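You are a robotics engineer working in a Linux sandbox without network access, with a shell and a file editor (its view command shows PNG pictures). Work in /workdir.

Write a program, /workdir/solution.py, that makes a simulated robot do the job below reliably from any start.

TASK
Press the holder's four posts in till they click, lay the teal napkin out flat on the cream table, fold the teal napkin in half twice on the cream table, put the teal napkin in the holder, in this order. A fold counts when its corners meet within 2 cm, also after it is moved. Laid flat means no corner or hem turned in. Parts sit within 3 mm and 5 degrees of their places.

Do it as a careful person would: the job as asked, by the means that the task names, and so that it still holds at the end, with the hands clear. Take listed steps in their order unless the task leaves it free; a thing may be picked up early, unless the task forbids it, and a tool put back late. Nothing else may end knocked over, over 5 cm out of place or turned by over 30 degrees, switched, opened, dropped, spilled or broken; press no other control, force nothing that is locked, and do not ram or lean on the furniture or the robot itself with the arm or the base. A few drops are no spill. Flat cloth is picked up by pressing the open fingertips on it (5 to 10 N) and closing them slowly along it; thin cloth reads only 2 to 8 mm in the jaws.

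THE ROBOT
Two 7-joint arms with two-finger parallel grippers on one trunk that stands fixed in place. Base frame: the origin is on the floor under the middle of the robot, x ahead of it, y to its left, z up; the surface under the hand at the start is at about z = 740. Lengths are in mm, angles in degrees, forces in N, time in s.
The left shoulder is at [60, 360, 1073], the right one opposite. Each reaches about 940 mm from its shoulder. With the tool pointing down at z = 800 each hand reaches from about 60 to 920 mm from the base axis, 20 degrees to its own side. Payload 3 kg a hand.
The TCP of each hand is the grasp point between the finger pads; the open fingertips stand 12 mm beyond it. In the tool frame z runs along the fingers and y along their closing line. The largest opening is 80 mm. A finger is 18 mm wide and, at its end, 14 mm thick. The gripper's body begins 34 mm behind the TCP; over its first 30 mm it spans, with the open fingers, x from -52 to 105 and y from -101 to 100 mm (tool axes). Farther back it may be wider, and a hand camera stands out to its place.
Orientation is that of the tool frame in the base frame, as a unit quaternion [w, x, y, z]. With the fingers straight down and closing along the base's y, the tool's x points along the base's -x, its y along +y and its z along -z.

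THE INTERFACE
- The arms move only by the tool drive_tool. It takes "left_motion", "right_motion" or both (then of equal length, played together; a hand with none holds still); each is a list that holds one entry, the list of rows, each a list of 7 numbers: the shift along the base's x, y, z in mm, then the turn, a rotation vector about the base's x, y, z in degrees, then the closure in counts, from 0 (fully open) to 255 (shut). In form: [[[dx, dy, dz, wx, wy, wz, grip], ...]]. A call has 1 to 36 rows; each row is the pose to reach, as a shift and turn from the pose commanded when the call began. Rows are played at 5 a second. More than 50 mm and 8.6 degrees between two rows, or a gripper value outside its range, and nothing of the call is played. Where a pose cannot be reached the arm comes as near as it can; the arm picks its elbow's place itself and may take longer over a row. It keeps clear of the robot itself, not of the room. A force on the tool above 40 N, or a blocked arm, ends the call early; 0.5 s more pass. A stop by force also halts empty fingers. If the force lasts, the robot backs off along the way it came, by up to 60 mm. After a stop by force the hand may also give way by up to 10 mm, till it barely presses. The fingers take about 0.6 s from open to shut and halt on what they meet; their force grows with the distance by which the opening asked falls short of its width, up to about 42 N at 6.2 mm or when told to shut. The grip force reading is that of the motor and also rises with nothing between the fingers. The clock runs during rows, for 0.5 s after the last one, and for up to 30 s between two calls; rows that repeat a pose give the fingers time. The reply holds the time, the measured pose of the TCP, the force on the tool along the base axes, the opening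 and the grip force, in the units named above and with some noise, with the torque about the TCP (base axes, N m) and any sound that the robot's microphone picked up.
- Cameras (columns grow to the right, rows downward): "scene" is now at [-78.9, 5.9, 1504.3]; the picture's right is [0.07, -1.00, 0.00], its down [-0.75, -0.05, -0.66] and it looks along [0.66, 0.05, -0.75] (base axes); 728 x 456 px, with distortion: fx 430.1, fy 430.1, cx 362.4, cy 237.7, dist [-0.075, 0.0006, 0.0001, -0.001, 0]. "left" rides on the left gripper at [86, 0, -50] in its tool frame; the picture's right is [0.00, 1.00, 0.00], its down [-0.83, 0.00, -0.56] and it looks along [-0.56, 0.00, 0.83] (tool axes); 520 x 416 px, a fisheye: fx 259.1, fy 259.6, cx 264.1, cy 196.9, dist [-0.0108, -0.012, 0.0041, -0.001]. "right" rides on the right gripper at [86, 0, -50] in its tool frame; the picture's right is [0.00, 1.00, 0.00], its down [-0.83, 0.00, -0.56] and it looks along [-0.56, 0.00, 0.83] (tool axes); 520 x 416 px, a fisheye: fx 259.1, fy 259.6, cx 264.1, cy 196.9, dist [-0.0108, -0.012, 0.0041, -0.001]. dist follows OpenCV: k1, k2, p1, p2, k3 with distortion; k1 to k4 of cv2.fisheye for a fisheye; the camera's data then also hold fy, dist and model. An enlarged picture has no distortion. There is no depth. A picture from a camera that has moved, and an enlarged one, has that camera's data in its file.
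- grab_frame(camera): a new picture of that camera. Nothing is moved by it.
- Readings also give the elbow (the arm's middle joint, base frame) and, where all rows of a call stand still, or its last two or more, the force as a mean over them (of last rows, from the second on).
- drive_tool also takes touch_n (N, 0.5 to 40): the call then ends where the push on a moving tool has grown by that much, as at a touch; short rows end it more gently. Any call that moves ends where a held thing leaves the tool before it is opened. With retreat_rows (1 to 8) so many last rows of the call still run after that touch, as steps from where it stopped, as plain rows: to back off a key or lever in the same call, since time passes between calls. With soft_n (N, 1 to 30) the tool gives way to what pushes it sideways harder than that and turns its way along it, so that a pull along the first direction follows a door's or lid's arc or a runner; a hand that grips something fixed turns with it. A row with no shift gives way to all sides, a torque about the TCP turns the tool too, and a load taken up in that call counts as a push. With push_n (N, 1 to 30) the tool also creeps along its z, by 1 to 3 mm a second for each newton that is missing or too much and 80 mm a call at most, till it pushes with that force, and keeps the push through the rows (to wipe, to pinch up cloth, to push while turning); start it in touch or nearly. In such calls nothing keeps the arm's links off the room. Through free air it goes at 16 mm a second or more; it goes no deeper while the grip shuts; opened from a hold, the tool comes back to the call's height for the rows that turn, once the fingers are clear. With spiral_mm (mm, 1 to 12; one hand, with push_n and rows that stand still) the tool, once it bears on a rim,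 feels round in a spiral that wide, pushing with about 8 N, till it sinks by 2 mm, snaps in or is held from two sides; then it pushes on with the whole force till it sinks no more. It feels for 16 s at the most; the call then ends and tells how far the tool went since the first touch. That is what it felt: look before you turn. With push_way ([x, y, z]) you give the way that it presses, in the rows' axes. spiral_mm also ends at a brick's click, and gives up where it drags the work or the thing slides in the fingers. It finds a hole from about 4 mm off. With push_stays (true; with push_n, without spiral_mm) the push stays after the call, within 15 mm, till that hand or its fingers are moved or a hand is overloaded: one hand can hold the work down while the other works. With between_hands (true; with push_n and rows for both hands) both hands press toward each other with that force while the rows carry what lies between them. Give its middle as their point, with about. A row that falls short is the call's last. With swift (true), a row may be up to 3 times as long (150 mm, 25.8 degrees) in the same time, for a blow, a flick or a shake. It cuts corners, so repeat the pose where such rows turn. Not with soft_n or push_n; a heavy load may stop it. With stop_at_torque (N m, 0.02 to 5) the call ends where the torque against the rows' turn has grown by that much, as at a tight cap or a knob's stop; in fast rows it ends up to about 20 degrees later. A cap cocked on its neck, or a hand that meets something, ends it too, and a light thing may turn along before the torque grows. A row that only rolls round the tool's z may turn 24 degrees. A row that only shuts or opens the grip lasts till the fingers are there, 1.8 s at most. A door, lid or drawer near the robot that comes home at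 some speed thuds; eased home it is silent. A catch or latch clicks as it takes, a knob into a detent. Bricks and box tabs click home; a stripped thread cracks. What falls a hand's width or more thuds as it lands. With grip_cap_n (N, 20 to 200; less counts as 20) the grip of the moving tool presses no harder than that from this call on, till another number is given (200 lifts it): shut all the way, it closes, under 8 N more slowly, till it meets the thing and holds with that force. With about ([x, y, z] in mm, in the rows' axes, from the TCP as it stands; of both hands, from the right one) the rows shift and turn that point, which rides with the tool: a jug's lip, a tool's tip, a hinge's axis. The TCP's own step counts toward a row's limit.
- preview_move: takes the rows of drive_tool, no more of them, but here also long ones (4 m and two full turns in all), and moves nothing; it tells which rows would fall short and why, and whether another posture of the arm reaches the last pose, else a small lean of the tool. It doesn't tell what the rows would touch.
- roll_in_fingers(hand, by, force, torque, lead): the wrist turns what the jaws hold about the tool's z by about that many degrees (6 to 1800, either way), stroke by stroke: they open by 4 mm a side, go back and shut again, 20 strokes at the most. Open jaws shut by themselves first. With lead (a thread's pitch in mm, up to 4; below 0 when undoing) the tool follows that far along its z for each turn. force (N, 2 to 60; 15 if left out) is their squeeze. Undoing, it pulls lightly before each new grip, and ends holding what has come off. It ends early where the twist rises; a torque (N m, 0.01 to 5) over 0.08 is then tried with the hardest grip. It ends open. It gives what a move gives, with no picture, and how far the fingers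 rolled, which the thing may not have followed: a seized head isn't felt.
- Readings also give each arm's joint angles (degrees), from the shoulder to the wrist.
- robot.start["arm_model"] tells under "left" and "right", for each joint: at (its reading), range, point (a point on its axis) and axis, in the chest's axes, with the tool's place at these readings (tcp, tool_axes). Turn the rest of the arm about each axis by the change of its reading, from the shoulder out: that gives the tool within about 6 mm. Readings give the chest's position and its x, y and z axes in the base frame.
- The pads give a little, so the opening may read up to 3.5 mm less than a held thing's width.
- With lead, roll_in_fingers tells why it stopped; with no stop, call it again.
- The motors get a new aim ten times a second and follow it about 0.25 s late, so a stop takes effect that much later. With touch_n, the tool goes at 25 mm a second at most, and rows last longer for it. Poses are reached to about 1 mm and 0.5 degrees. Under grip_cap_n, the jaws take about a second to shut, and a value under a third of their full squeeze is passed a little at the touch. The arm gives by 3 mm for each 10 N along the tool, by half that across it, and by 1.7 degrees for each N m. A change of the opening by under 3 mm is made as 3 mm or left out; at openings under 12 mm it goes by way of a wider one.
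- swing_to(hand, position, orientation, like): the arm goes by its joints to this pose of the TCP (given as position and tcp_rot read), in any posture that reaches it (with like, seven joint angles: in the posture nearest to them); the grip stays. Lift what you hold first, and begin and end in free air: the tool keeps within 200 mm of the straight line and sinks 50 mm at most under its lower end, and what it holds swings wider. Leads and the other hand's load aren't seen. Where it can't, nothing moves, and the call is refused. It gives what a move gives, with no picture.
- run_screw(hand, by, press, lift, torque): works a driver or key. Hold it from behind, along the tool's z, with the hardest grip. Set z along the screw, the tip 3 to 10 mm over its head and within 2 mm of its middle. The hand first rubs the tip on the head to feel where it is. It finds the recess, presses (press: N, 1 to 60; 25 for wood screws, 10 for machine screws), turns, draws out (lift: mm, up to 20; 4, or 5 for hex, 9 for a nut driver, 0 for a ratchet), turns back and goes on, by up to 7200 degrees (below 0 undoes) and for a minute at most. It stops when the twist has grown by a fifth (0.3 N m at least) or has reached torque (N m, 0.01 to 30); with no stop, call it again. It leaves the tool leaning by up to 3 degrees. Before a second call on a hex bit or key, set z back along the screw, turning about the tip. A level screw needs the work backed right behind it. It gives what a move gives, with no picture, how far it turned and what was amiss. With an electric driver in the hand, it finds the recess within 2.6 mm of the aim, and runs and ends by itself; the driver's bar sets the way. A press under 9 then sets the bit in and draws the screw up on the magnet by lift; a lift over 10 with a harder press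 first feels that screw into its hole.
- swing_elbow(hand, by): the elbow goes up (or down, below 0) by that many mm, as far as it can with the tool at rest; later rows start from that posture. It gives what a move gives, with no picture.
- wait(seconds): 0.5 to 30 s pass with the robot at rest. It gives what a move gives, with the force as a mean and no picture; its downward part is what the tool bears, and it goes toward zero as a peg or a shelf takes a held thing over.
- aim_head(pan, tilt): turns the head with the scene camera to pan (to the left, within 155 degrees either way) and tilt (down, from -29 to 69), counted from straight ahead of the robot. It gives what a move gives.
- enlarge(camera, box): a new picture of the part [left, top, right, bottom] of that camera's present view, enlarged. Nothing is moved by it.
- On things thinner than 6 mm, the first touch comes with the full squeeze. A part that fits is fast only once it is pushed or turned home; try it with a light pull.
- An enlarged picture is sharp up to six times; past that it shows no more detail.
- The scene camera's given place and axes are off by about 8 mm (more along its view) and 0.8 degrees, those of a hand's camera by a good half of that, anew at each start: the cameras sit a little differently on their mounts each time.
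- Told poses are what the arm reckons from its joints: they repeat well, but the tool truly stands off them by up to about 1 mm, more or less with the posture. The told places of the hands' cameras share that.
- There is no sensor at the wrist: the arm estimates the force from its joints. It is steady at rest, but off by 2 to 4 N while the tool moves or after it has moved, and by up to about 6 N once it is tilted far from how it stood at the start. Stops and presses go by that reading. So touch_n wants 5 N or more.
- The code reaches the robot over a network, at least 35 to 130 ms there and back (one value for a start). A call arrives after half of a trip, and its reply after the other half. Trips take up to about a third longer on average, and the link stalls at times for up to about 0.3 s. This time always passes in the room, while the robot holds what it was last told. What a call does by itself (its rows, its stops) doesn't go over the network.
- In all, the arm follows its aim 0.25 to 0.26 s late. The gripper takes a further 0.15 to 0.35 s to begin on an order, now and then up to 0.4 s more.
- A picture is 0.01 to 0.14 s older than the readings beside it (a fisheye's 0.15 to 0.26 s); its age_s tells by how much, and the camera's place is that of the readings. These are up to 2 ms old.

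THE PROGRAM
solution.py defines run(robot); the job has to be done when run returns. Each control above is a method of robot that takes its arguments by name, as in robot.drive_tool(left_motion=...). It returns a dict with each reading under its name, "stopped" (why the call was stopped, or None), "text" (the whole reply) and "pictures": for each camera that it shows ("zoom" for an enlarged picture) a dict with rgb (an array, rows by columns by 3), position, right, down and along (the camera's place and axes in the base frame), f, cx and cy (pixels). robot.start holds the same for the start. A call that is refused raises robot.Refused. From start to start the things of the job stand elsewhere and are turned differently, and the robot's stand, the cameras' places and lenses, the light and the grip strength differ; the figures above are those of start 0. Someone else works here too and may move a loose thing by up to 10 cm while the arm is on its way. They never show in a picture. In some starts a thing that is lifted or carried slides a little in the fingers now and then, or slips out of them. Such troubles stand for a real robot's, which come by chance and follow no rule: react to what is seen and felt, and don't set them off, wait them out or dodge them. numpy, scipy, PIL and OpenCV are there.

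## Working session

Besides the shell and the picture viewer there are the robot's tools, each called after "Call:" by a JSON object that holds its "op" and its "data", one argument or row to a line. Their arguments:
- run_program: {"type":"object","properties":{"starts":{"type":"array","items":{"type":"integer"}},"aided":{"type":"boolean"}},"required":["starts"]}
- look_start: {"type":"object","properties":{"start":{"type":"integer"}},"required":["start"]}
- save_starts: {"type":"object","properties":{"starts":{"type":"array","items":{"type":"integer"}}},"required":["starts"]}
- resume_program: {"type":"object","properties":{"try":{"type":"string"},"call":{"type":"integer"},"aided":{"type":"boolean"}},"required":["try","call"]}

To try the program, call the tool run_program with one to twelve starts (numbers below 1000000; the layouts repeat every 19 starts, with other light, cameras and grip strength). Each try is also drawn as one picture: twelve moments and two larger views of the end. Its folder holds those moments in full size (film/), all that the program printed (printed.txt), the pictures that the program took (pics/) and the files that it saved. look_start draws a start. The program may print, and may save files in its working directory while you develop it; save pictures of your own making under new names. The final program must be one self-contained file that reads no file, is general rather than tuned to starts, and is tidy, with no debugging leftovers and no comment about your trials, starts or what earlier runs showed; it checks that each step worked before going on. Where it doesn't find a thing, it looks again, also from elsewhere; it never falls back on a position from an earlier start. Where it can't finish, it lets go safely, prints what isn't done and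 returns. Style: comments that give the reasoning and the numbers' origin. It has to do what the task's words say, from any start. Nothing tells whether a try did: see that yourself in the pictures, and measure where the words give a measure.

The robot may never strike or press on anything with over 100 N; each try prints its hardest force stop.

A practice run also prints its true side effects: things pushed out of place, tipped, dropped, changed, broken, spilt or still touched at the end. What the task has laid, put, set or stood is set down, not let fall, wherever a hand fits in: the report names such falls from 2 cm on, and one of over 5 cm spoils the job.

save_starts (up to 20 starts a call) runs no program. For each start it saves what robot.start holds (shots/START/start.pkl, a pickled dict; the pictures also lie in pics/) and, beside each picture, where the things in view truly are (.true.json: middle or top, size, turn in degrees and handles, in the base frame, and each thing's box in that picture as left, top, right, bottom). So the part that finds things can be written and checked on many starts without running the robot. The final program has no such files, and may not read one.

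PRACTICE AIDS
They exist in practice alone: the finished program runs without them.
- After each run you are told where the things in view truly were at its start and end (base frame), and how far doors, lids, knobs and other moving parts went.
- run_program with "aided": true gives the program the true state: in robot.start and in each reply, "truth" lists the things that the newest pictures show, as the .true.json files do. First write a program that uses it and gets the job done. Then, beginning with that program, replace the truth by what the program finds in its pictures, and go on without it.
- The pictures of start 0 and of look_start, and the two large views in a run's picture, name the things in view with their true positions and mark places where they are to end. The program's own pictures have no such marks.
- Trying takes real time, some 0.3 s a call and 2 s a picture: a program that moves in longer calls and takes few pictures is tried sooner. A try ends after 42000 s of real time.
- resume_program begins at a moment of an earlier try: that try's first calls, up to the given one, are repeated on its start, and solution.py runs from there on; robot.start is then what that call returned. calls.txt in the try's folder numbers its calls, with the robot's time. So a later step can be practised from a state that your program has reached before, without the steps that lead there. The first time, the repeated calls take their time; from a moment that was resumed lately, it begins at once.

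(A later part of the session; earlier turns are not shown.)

View /workdir/v/flat164.png

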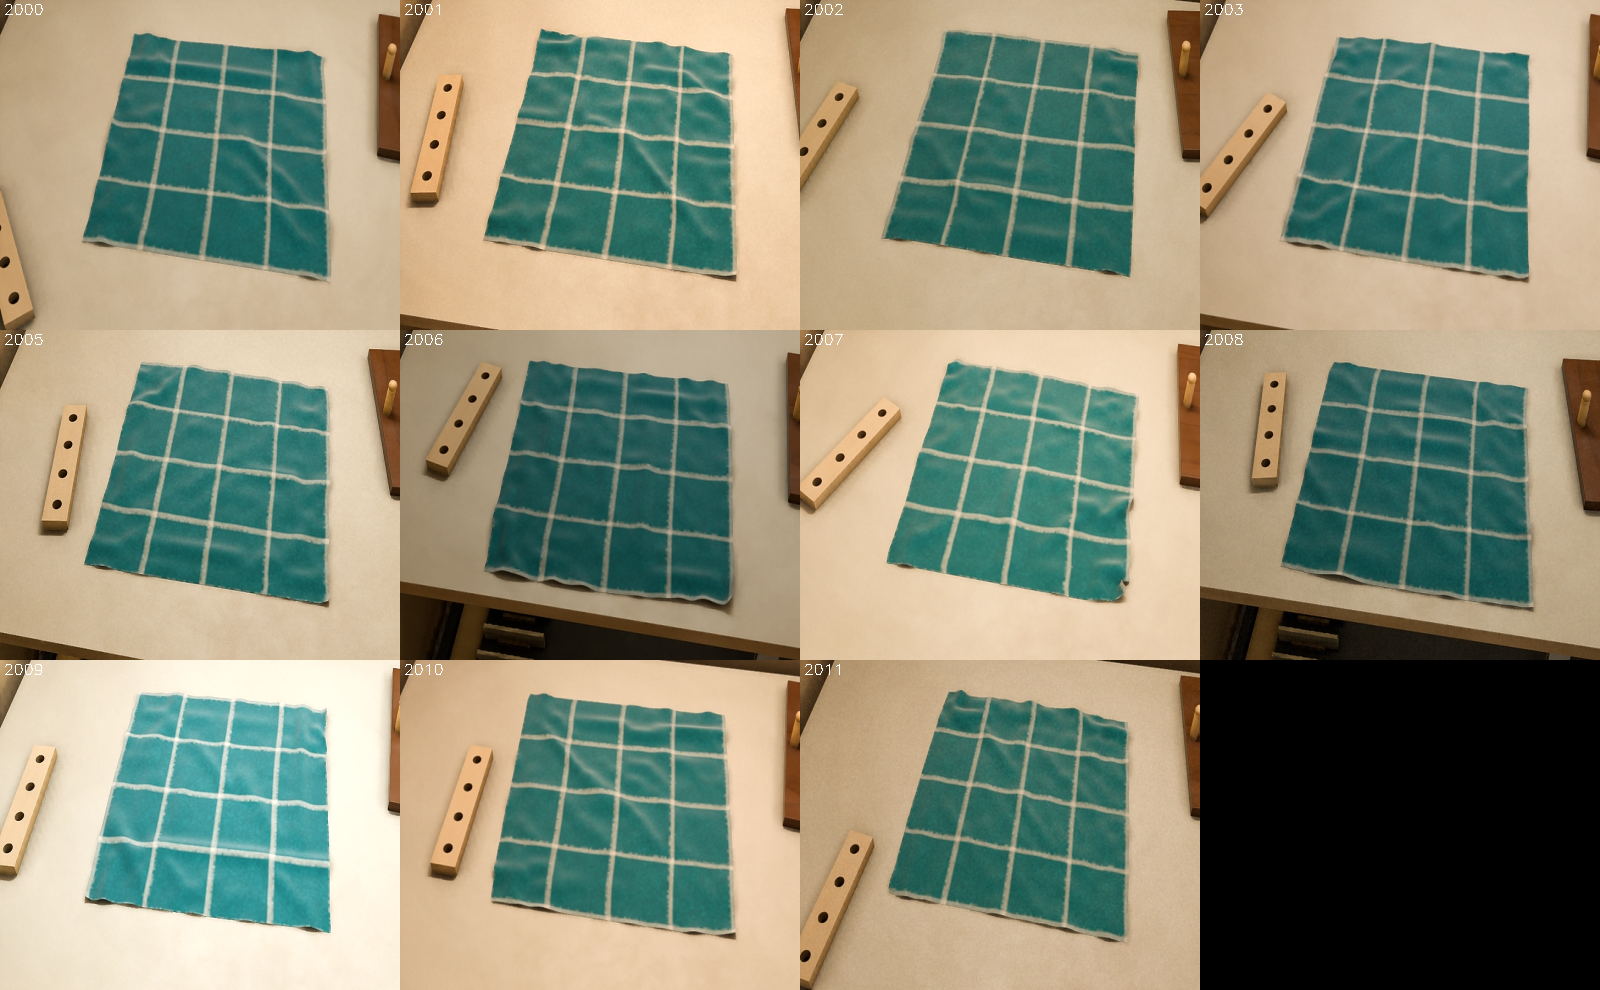

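View /workdir/v/end164.png

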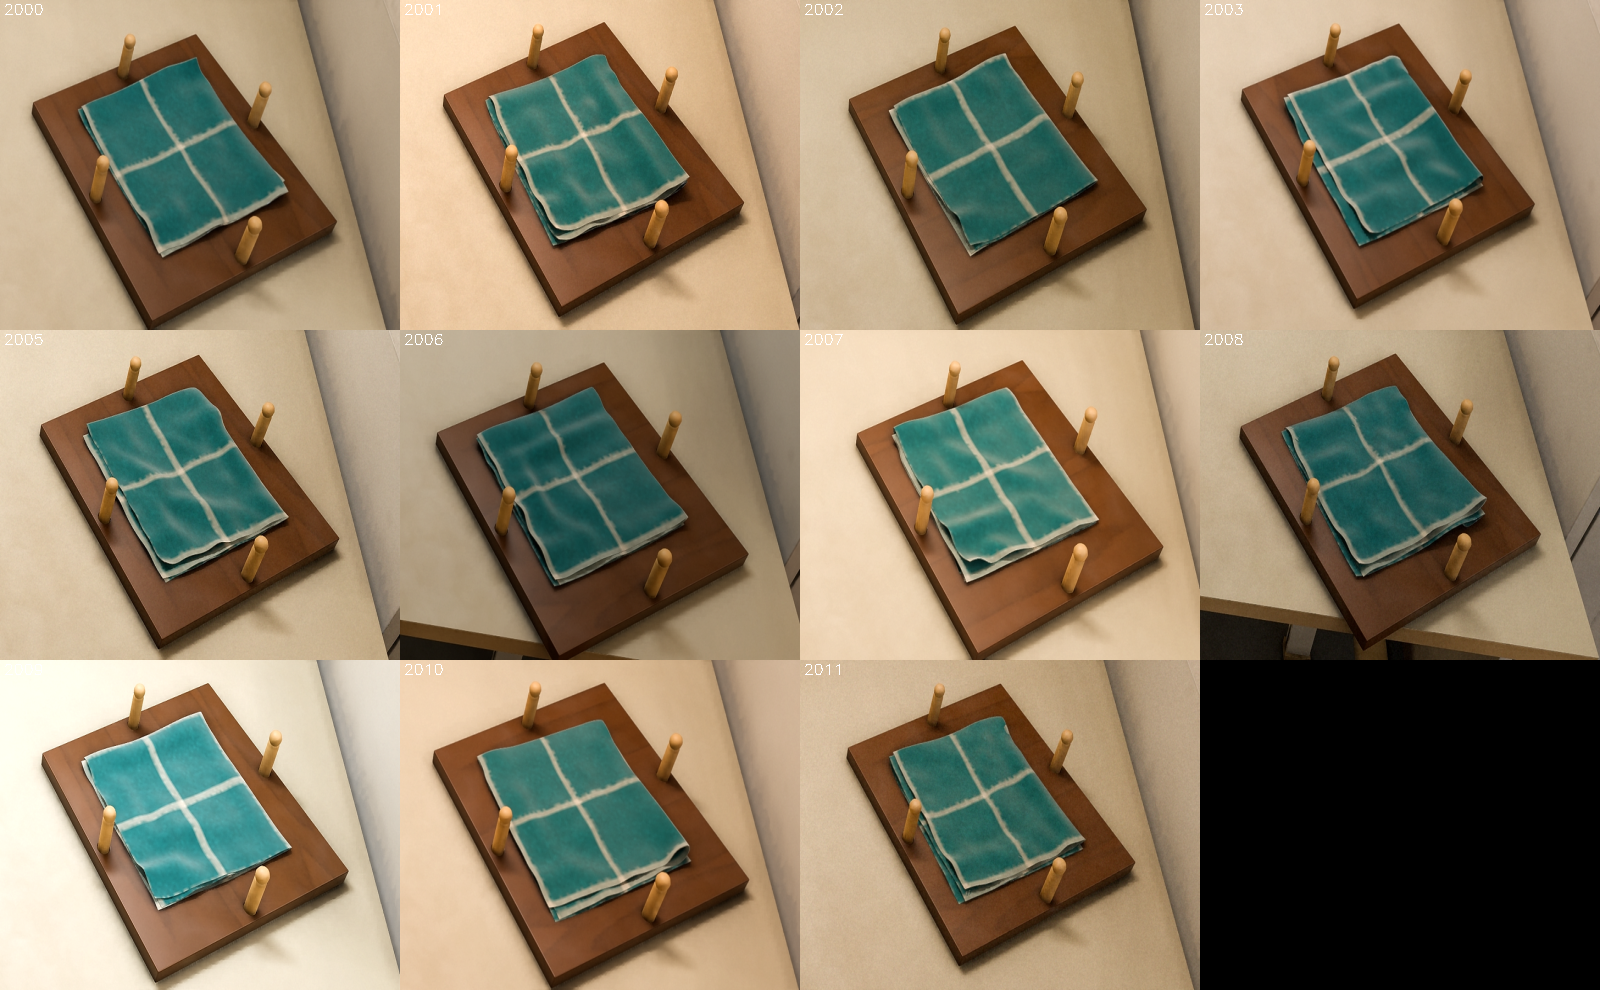

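View /workdir/v/seek164.png

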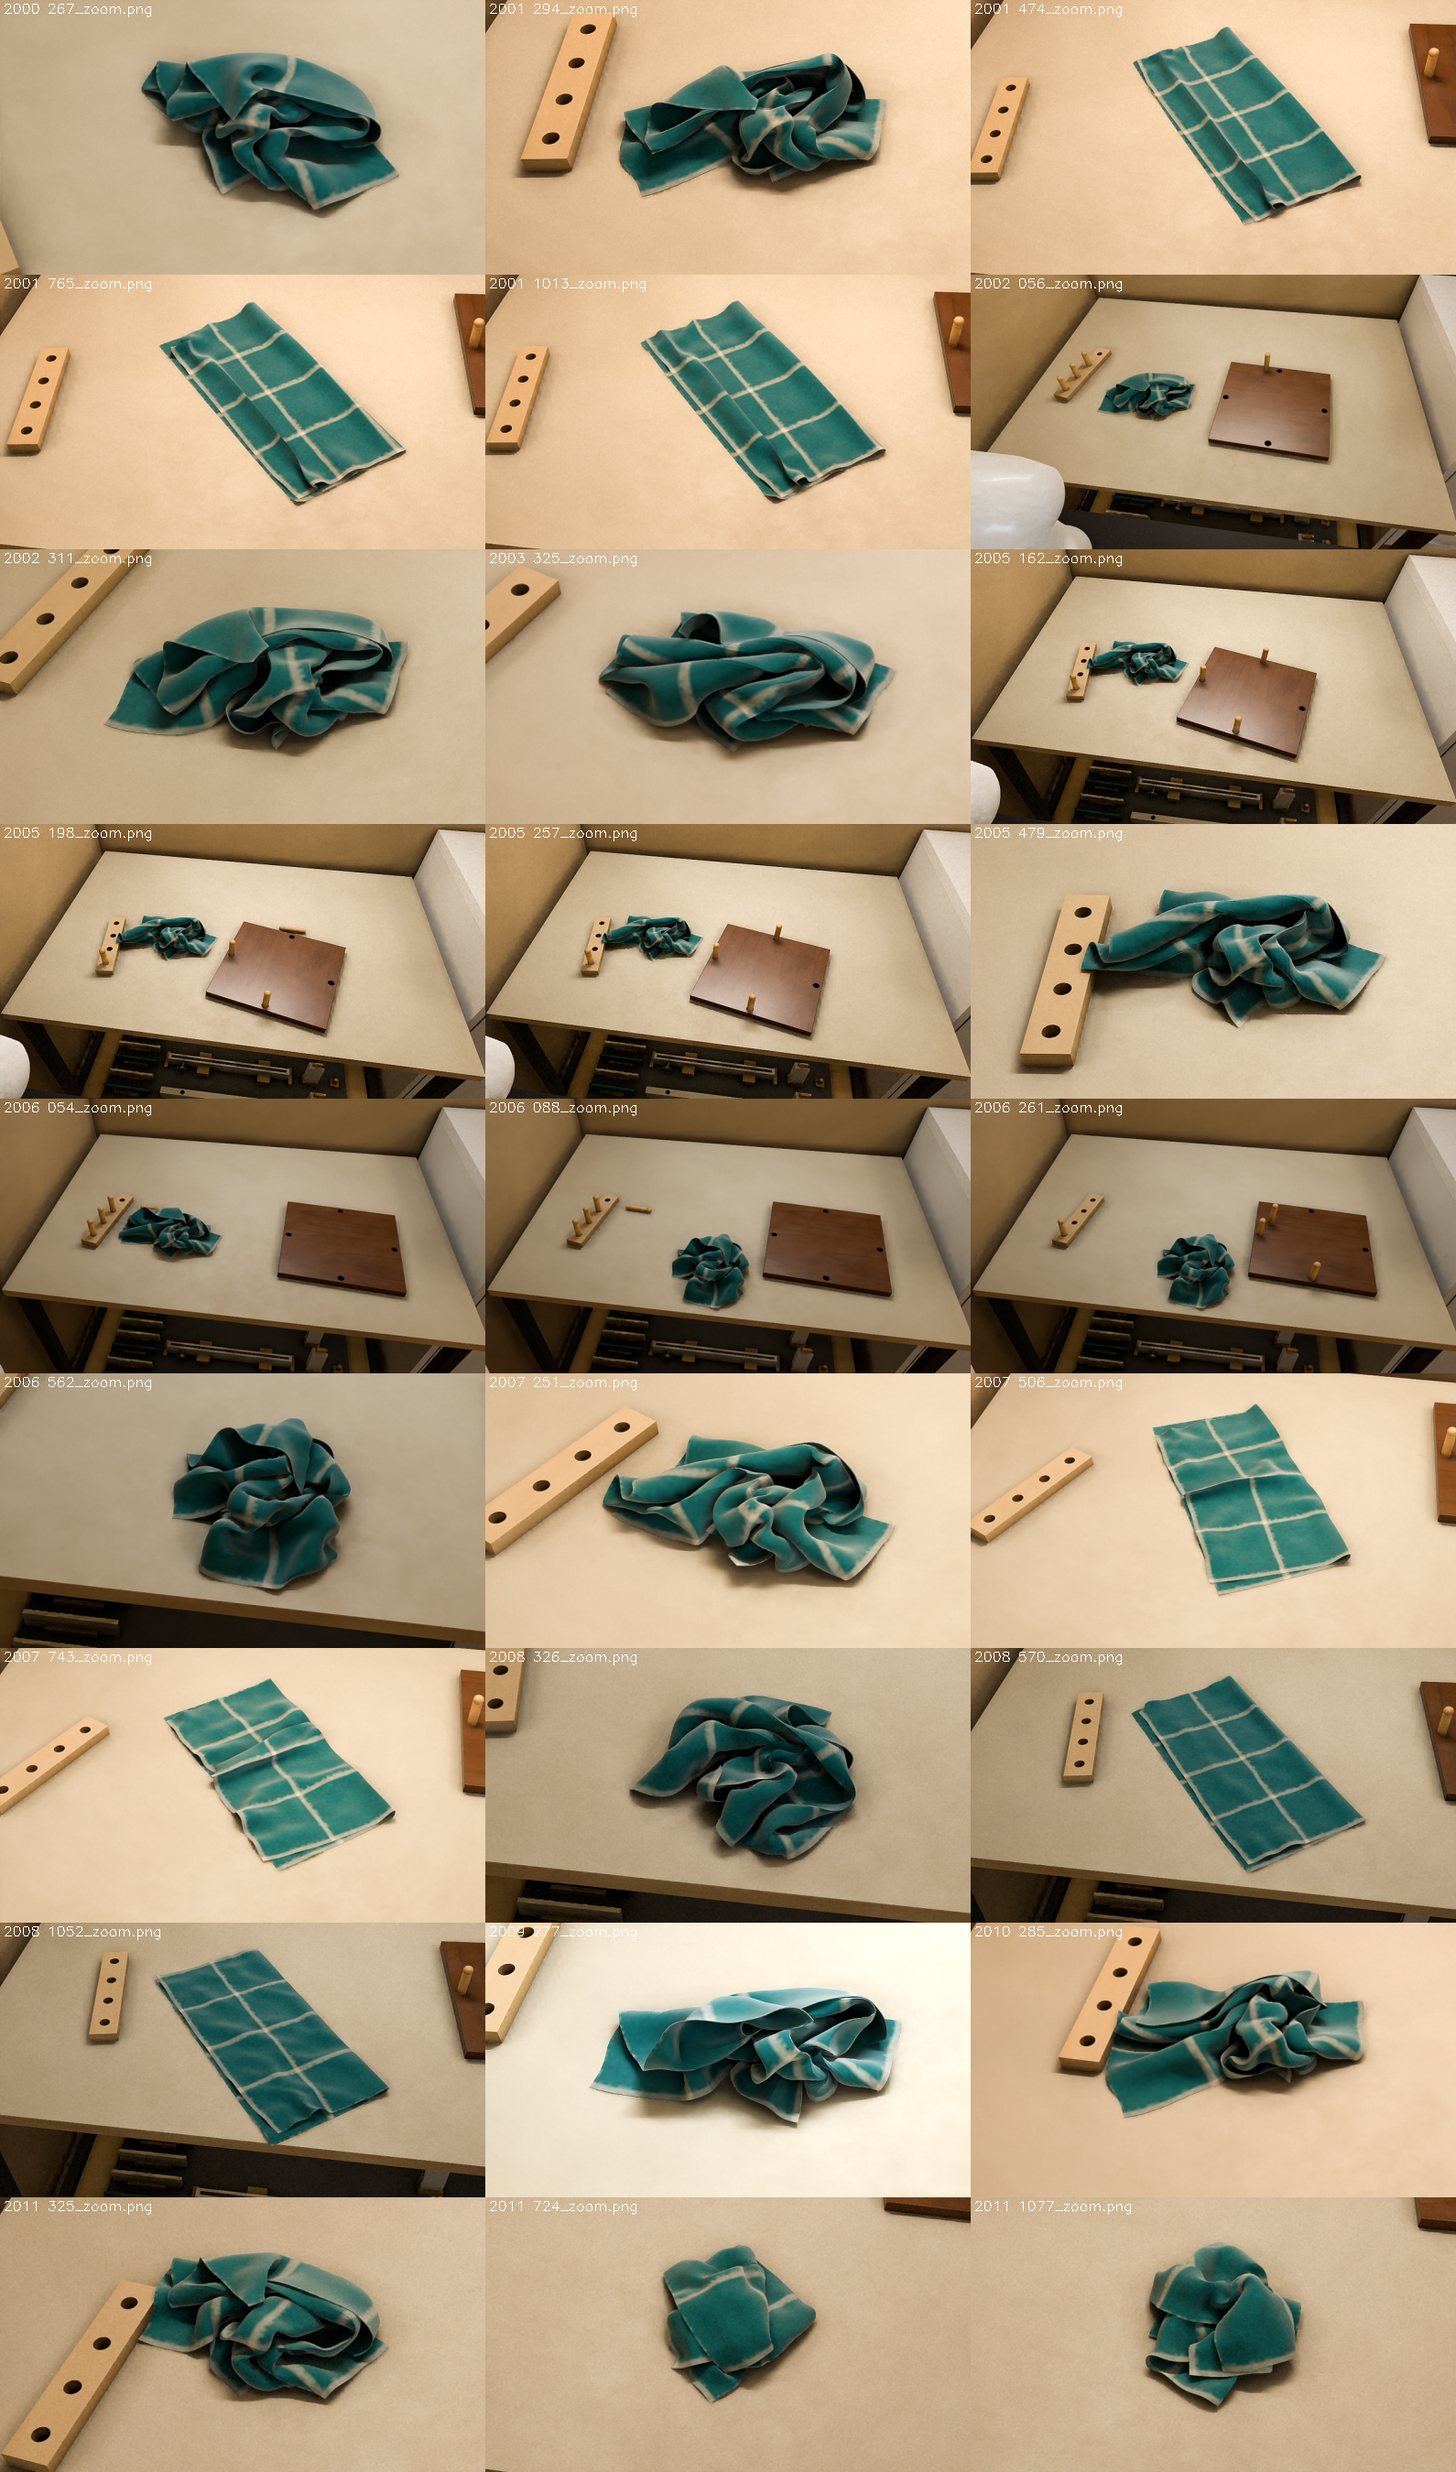

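```bash
cd /workdir; python3 - <<'E'
import cv2,glob,numpy as np,re
r='runs/164_start2007'
fs=sorted(glob.glob(r+'/pics/*.png'),key=lambda f:int(f.split('/')[-1].split('_')[0])); s=''.join(f.split('_')[-1][0] for f in fs)
def tile(f): return cv2.putText(cv2.resize(cv2.imread(f),(530,430),interpolation=cv2.INTER_AREA),f.split('/')[-1],(3,14),0,.5,(255,255,255))
M=[m.start() for m in re.finditer('zlrlrlrlrsz',s)]
print([f.split('/')[-1] for f in fs[M[-1]-9:M[-1]+3]])
last=[f for f in fs[M[-1]-7:M[-1]] if 'right' in f or 'left' in f][:2]
z=cv2.imread(fs[M[-1]]); h,w=z.shape[:2]
rows=[[tile(fs[k]) for k in M],[tile(fs[k+2]) for k in M],[tile(f) for f in last]+[cv2.resize(z[int(.62*h):int(.92*h),int(.62*w):int(.92*w)],(530,430),interpolation=cv2.INTER_CUBIC)]]
cv2.imwrite('v/a.png',np.vstack([np.hstack(r) for r in rows]))
E
```

```text
['794_left.png', '795_right.png', '821_scene.png', '822_zoom.png', '824_right.png', '826_right.png', '830_left.png', '832_left.png', '835_scene.png', '836_zoom.png', '839_left.png', '840_right.png']
```

View /workdir/v/a.png

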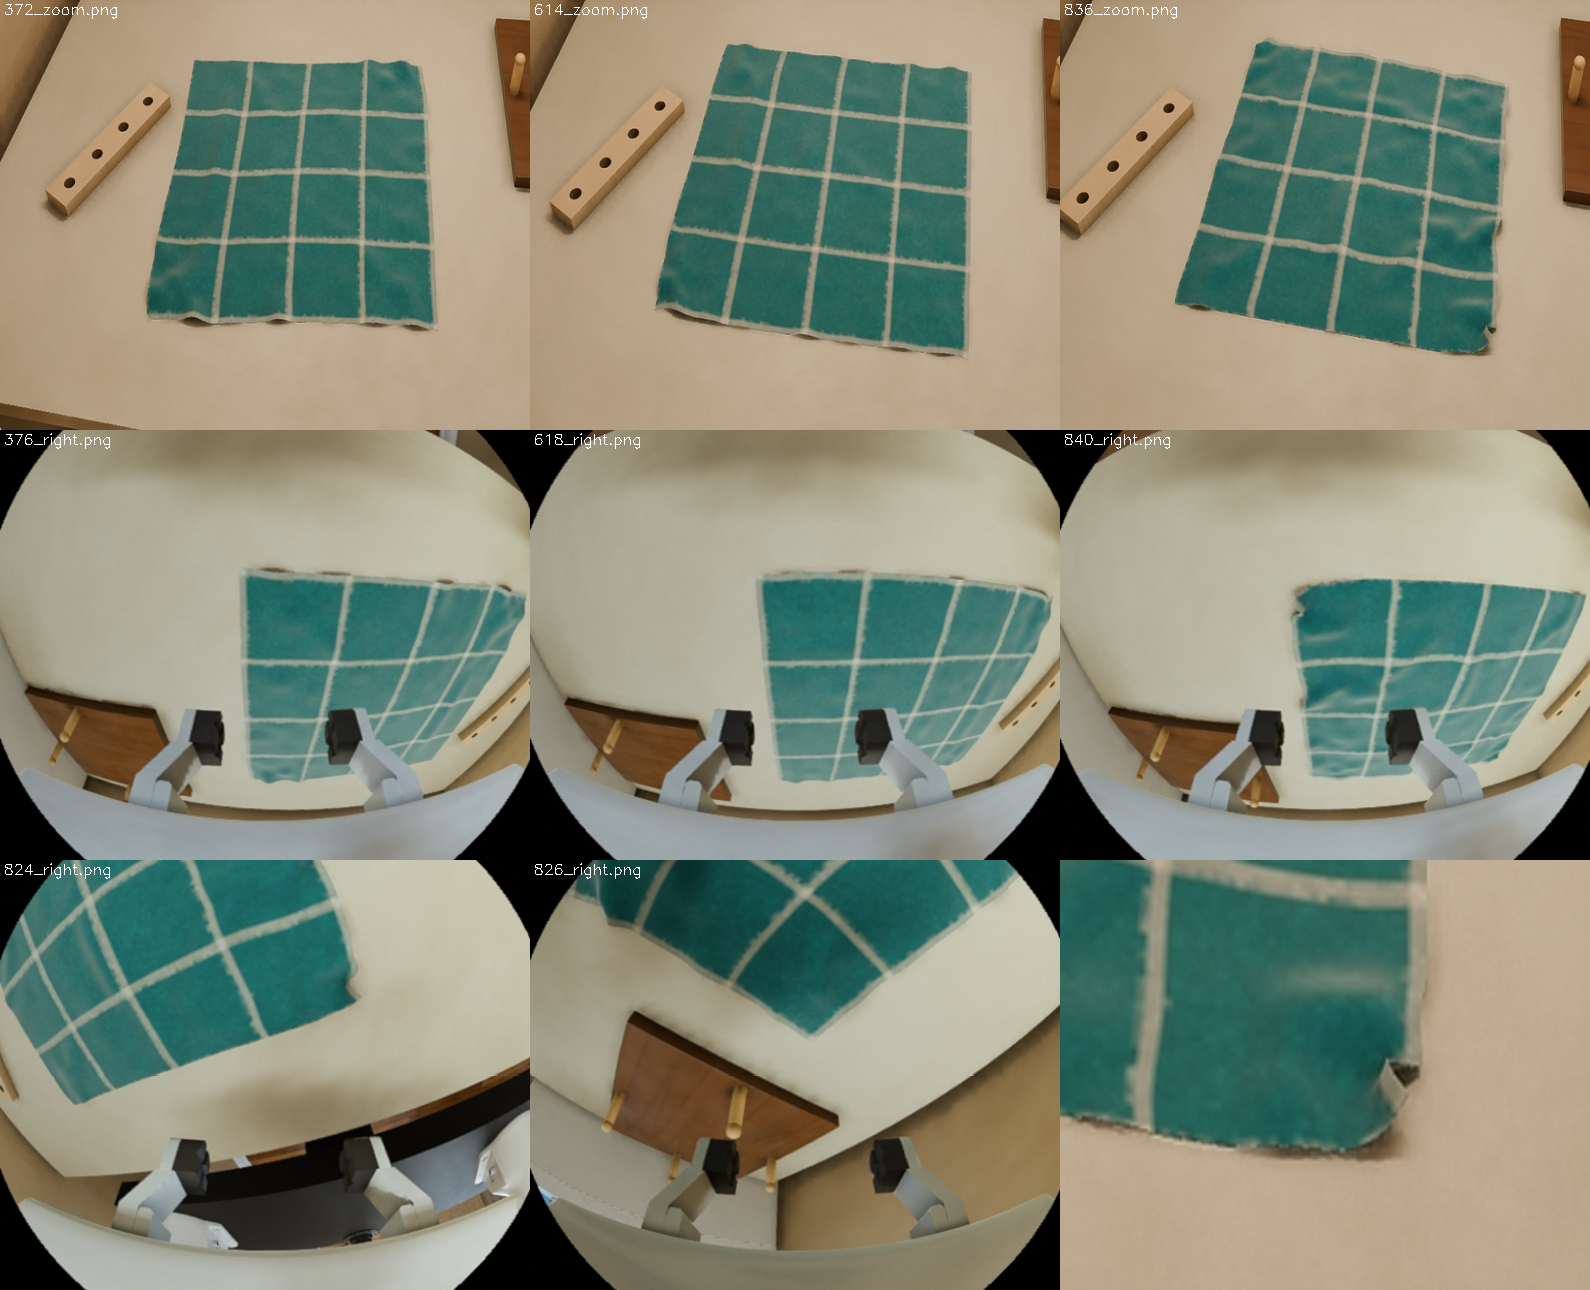

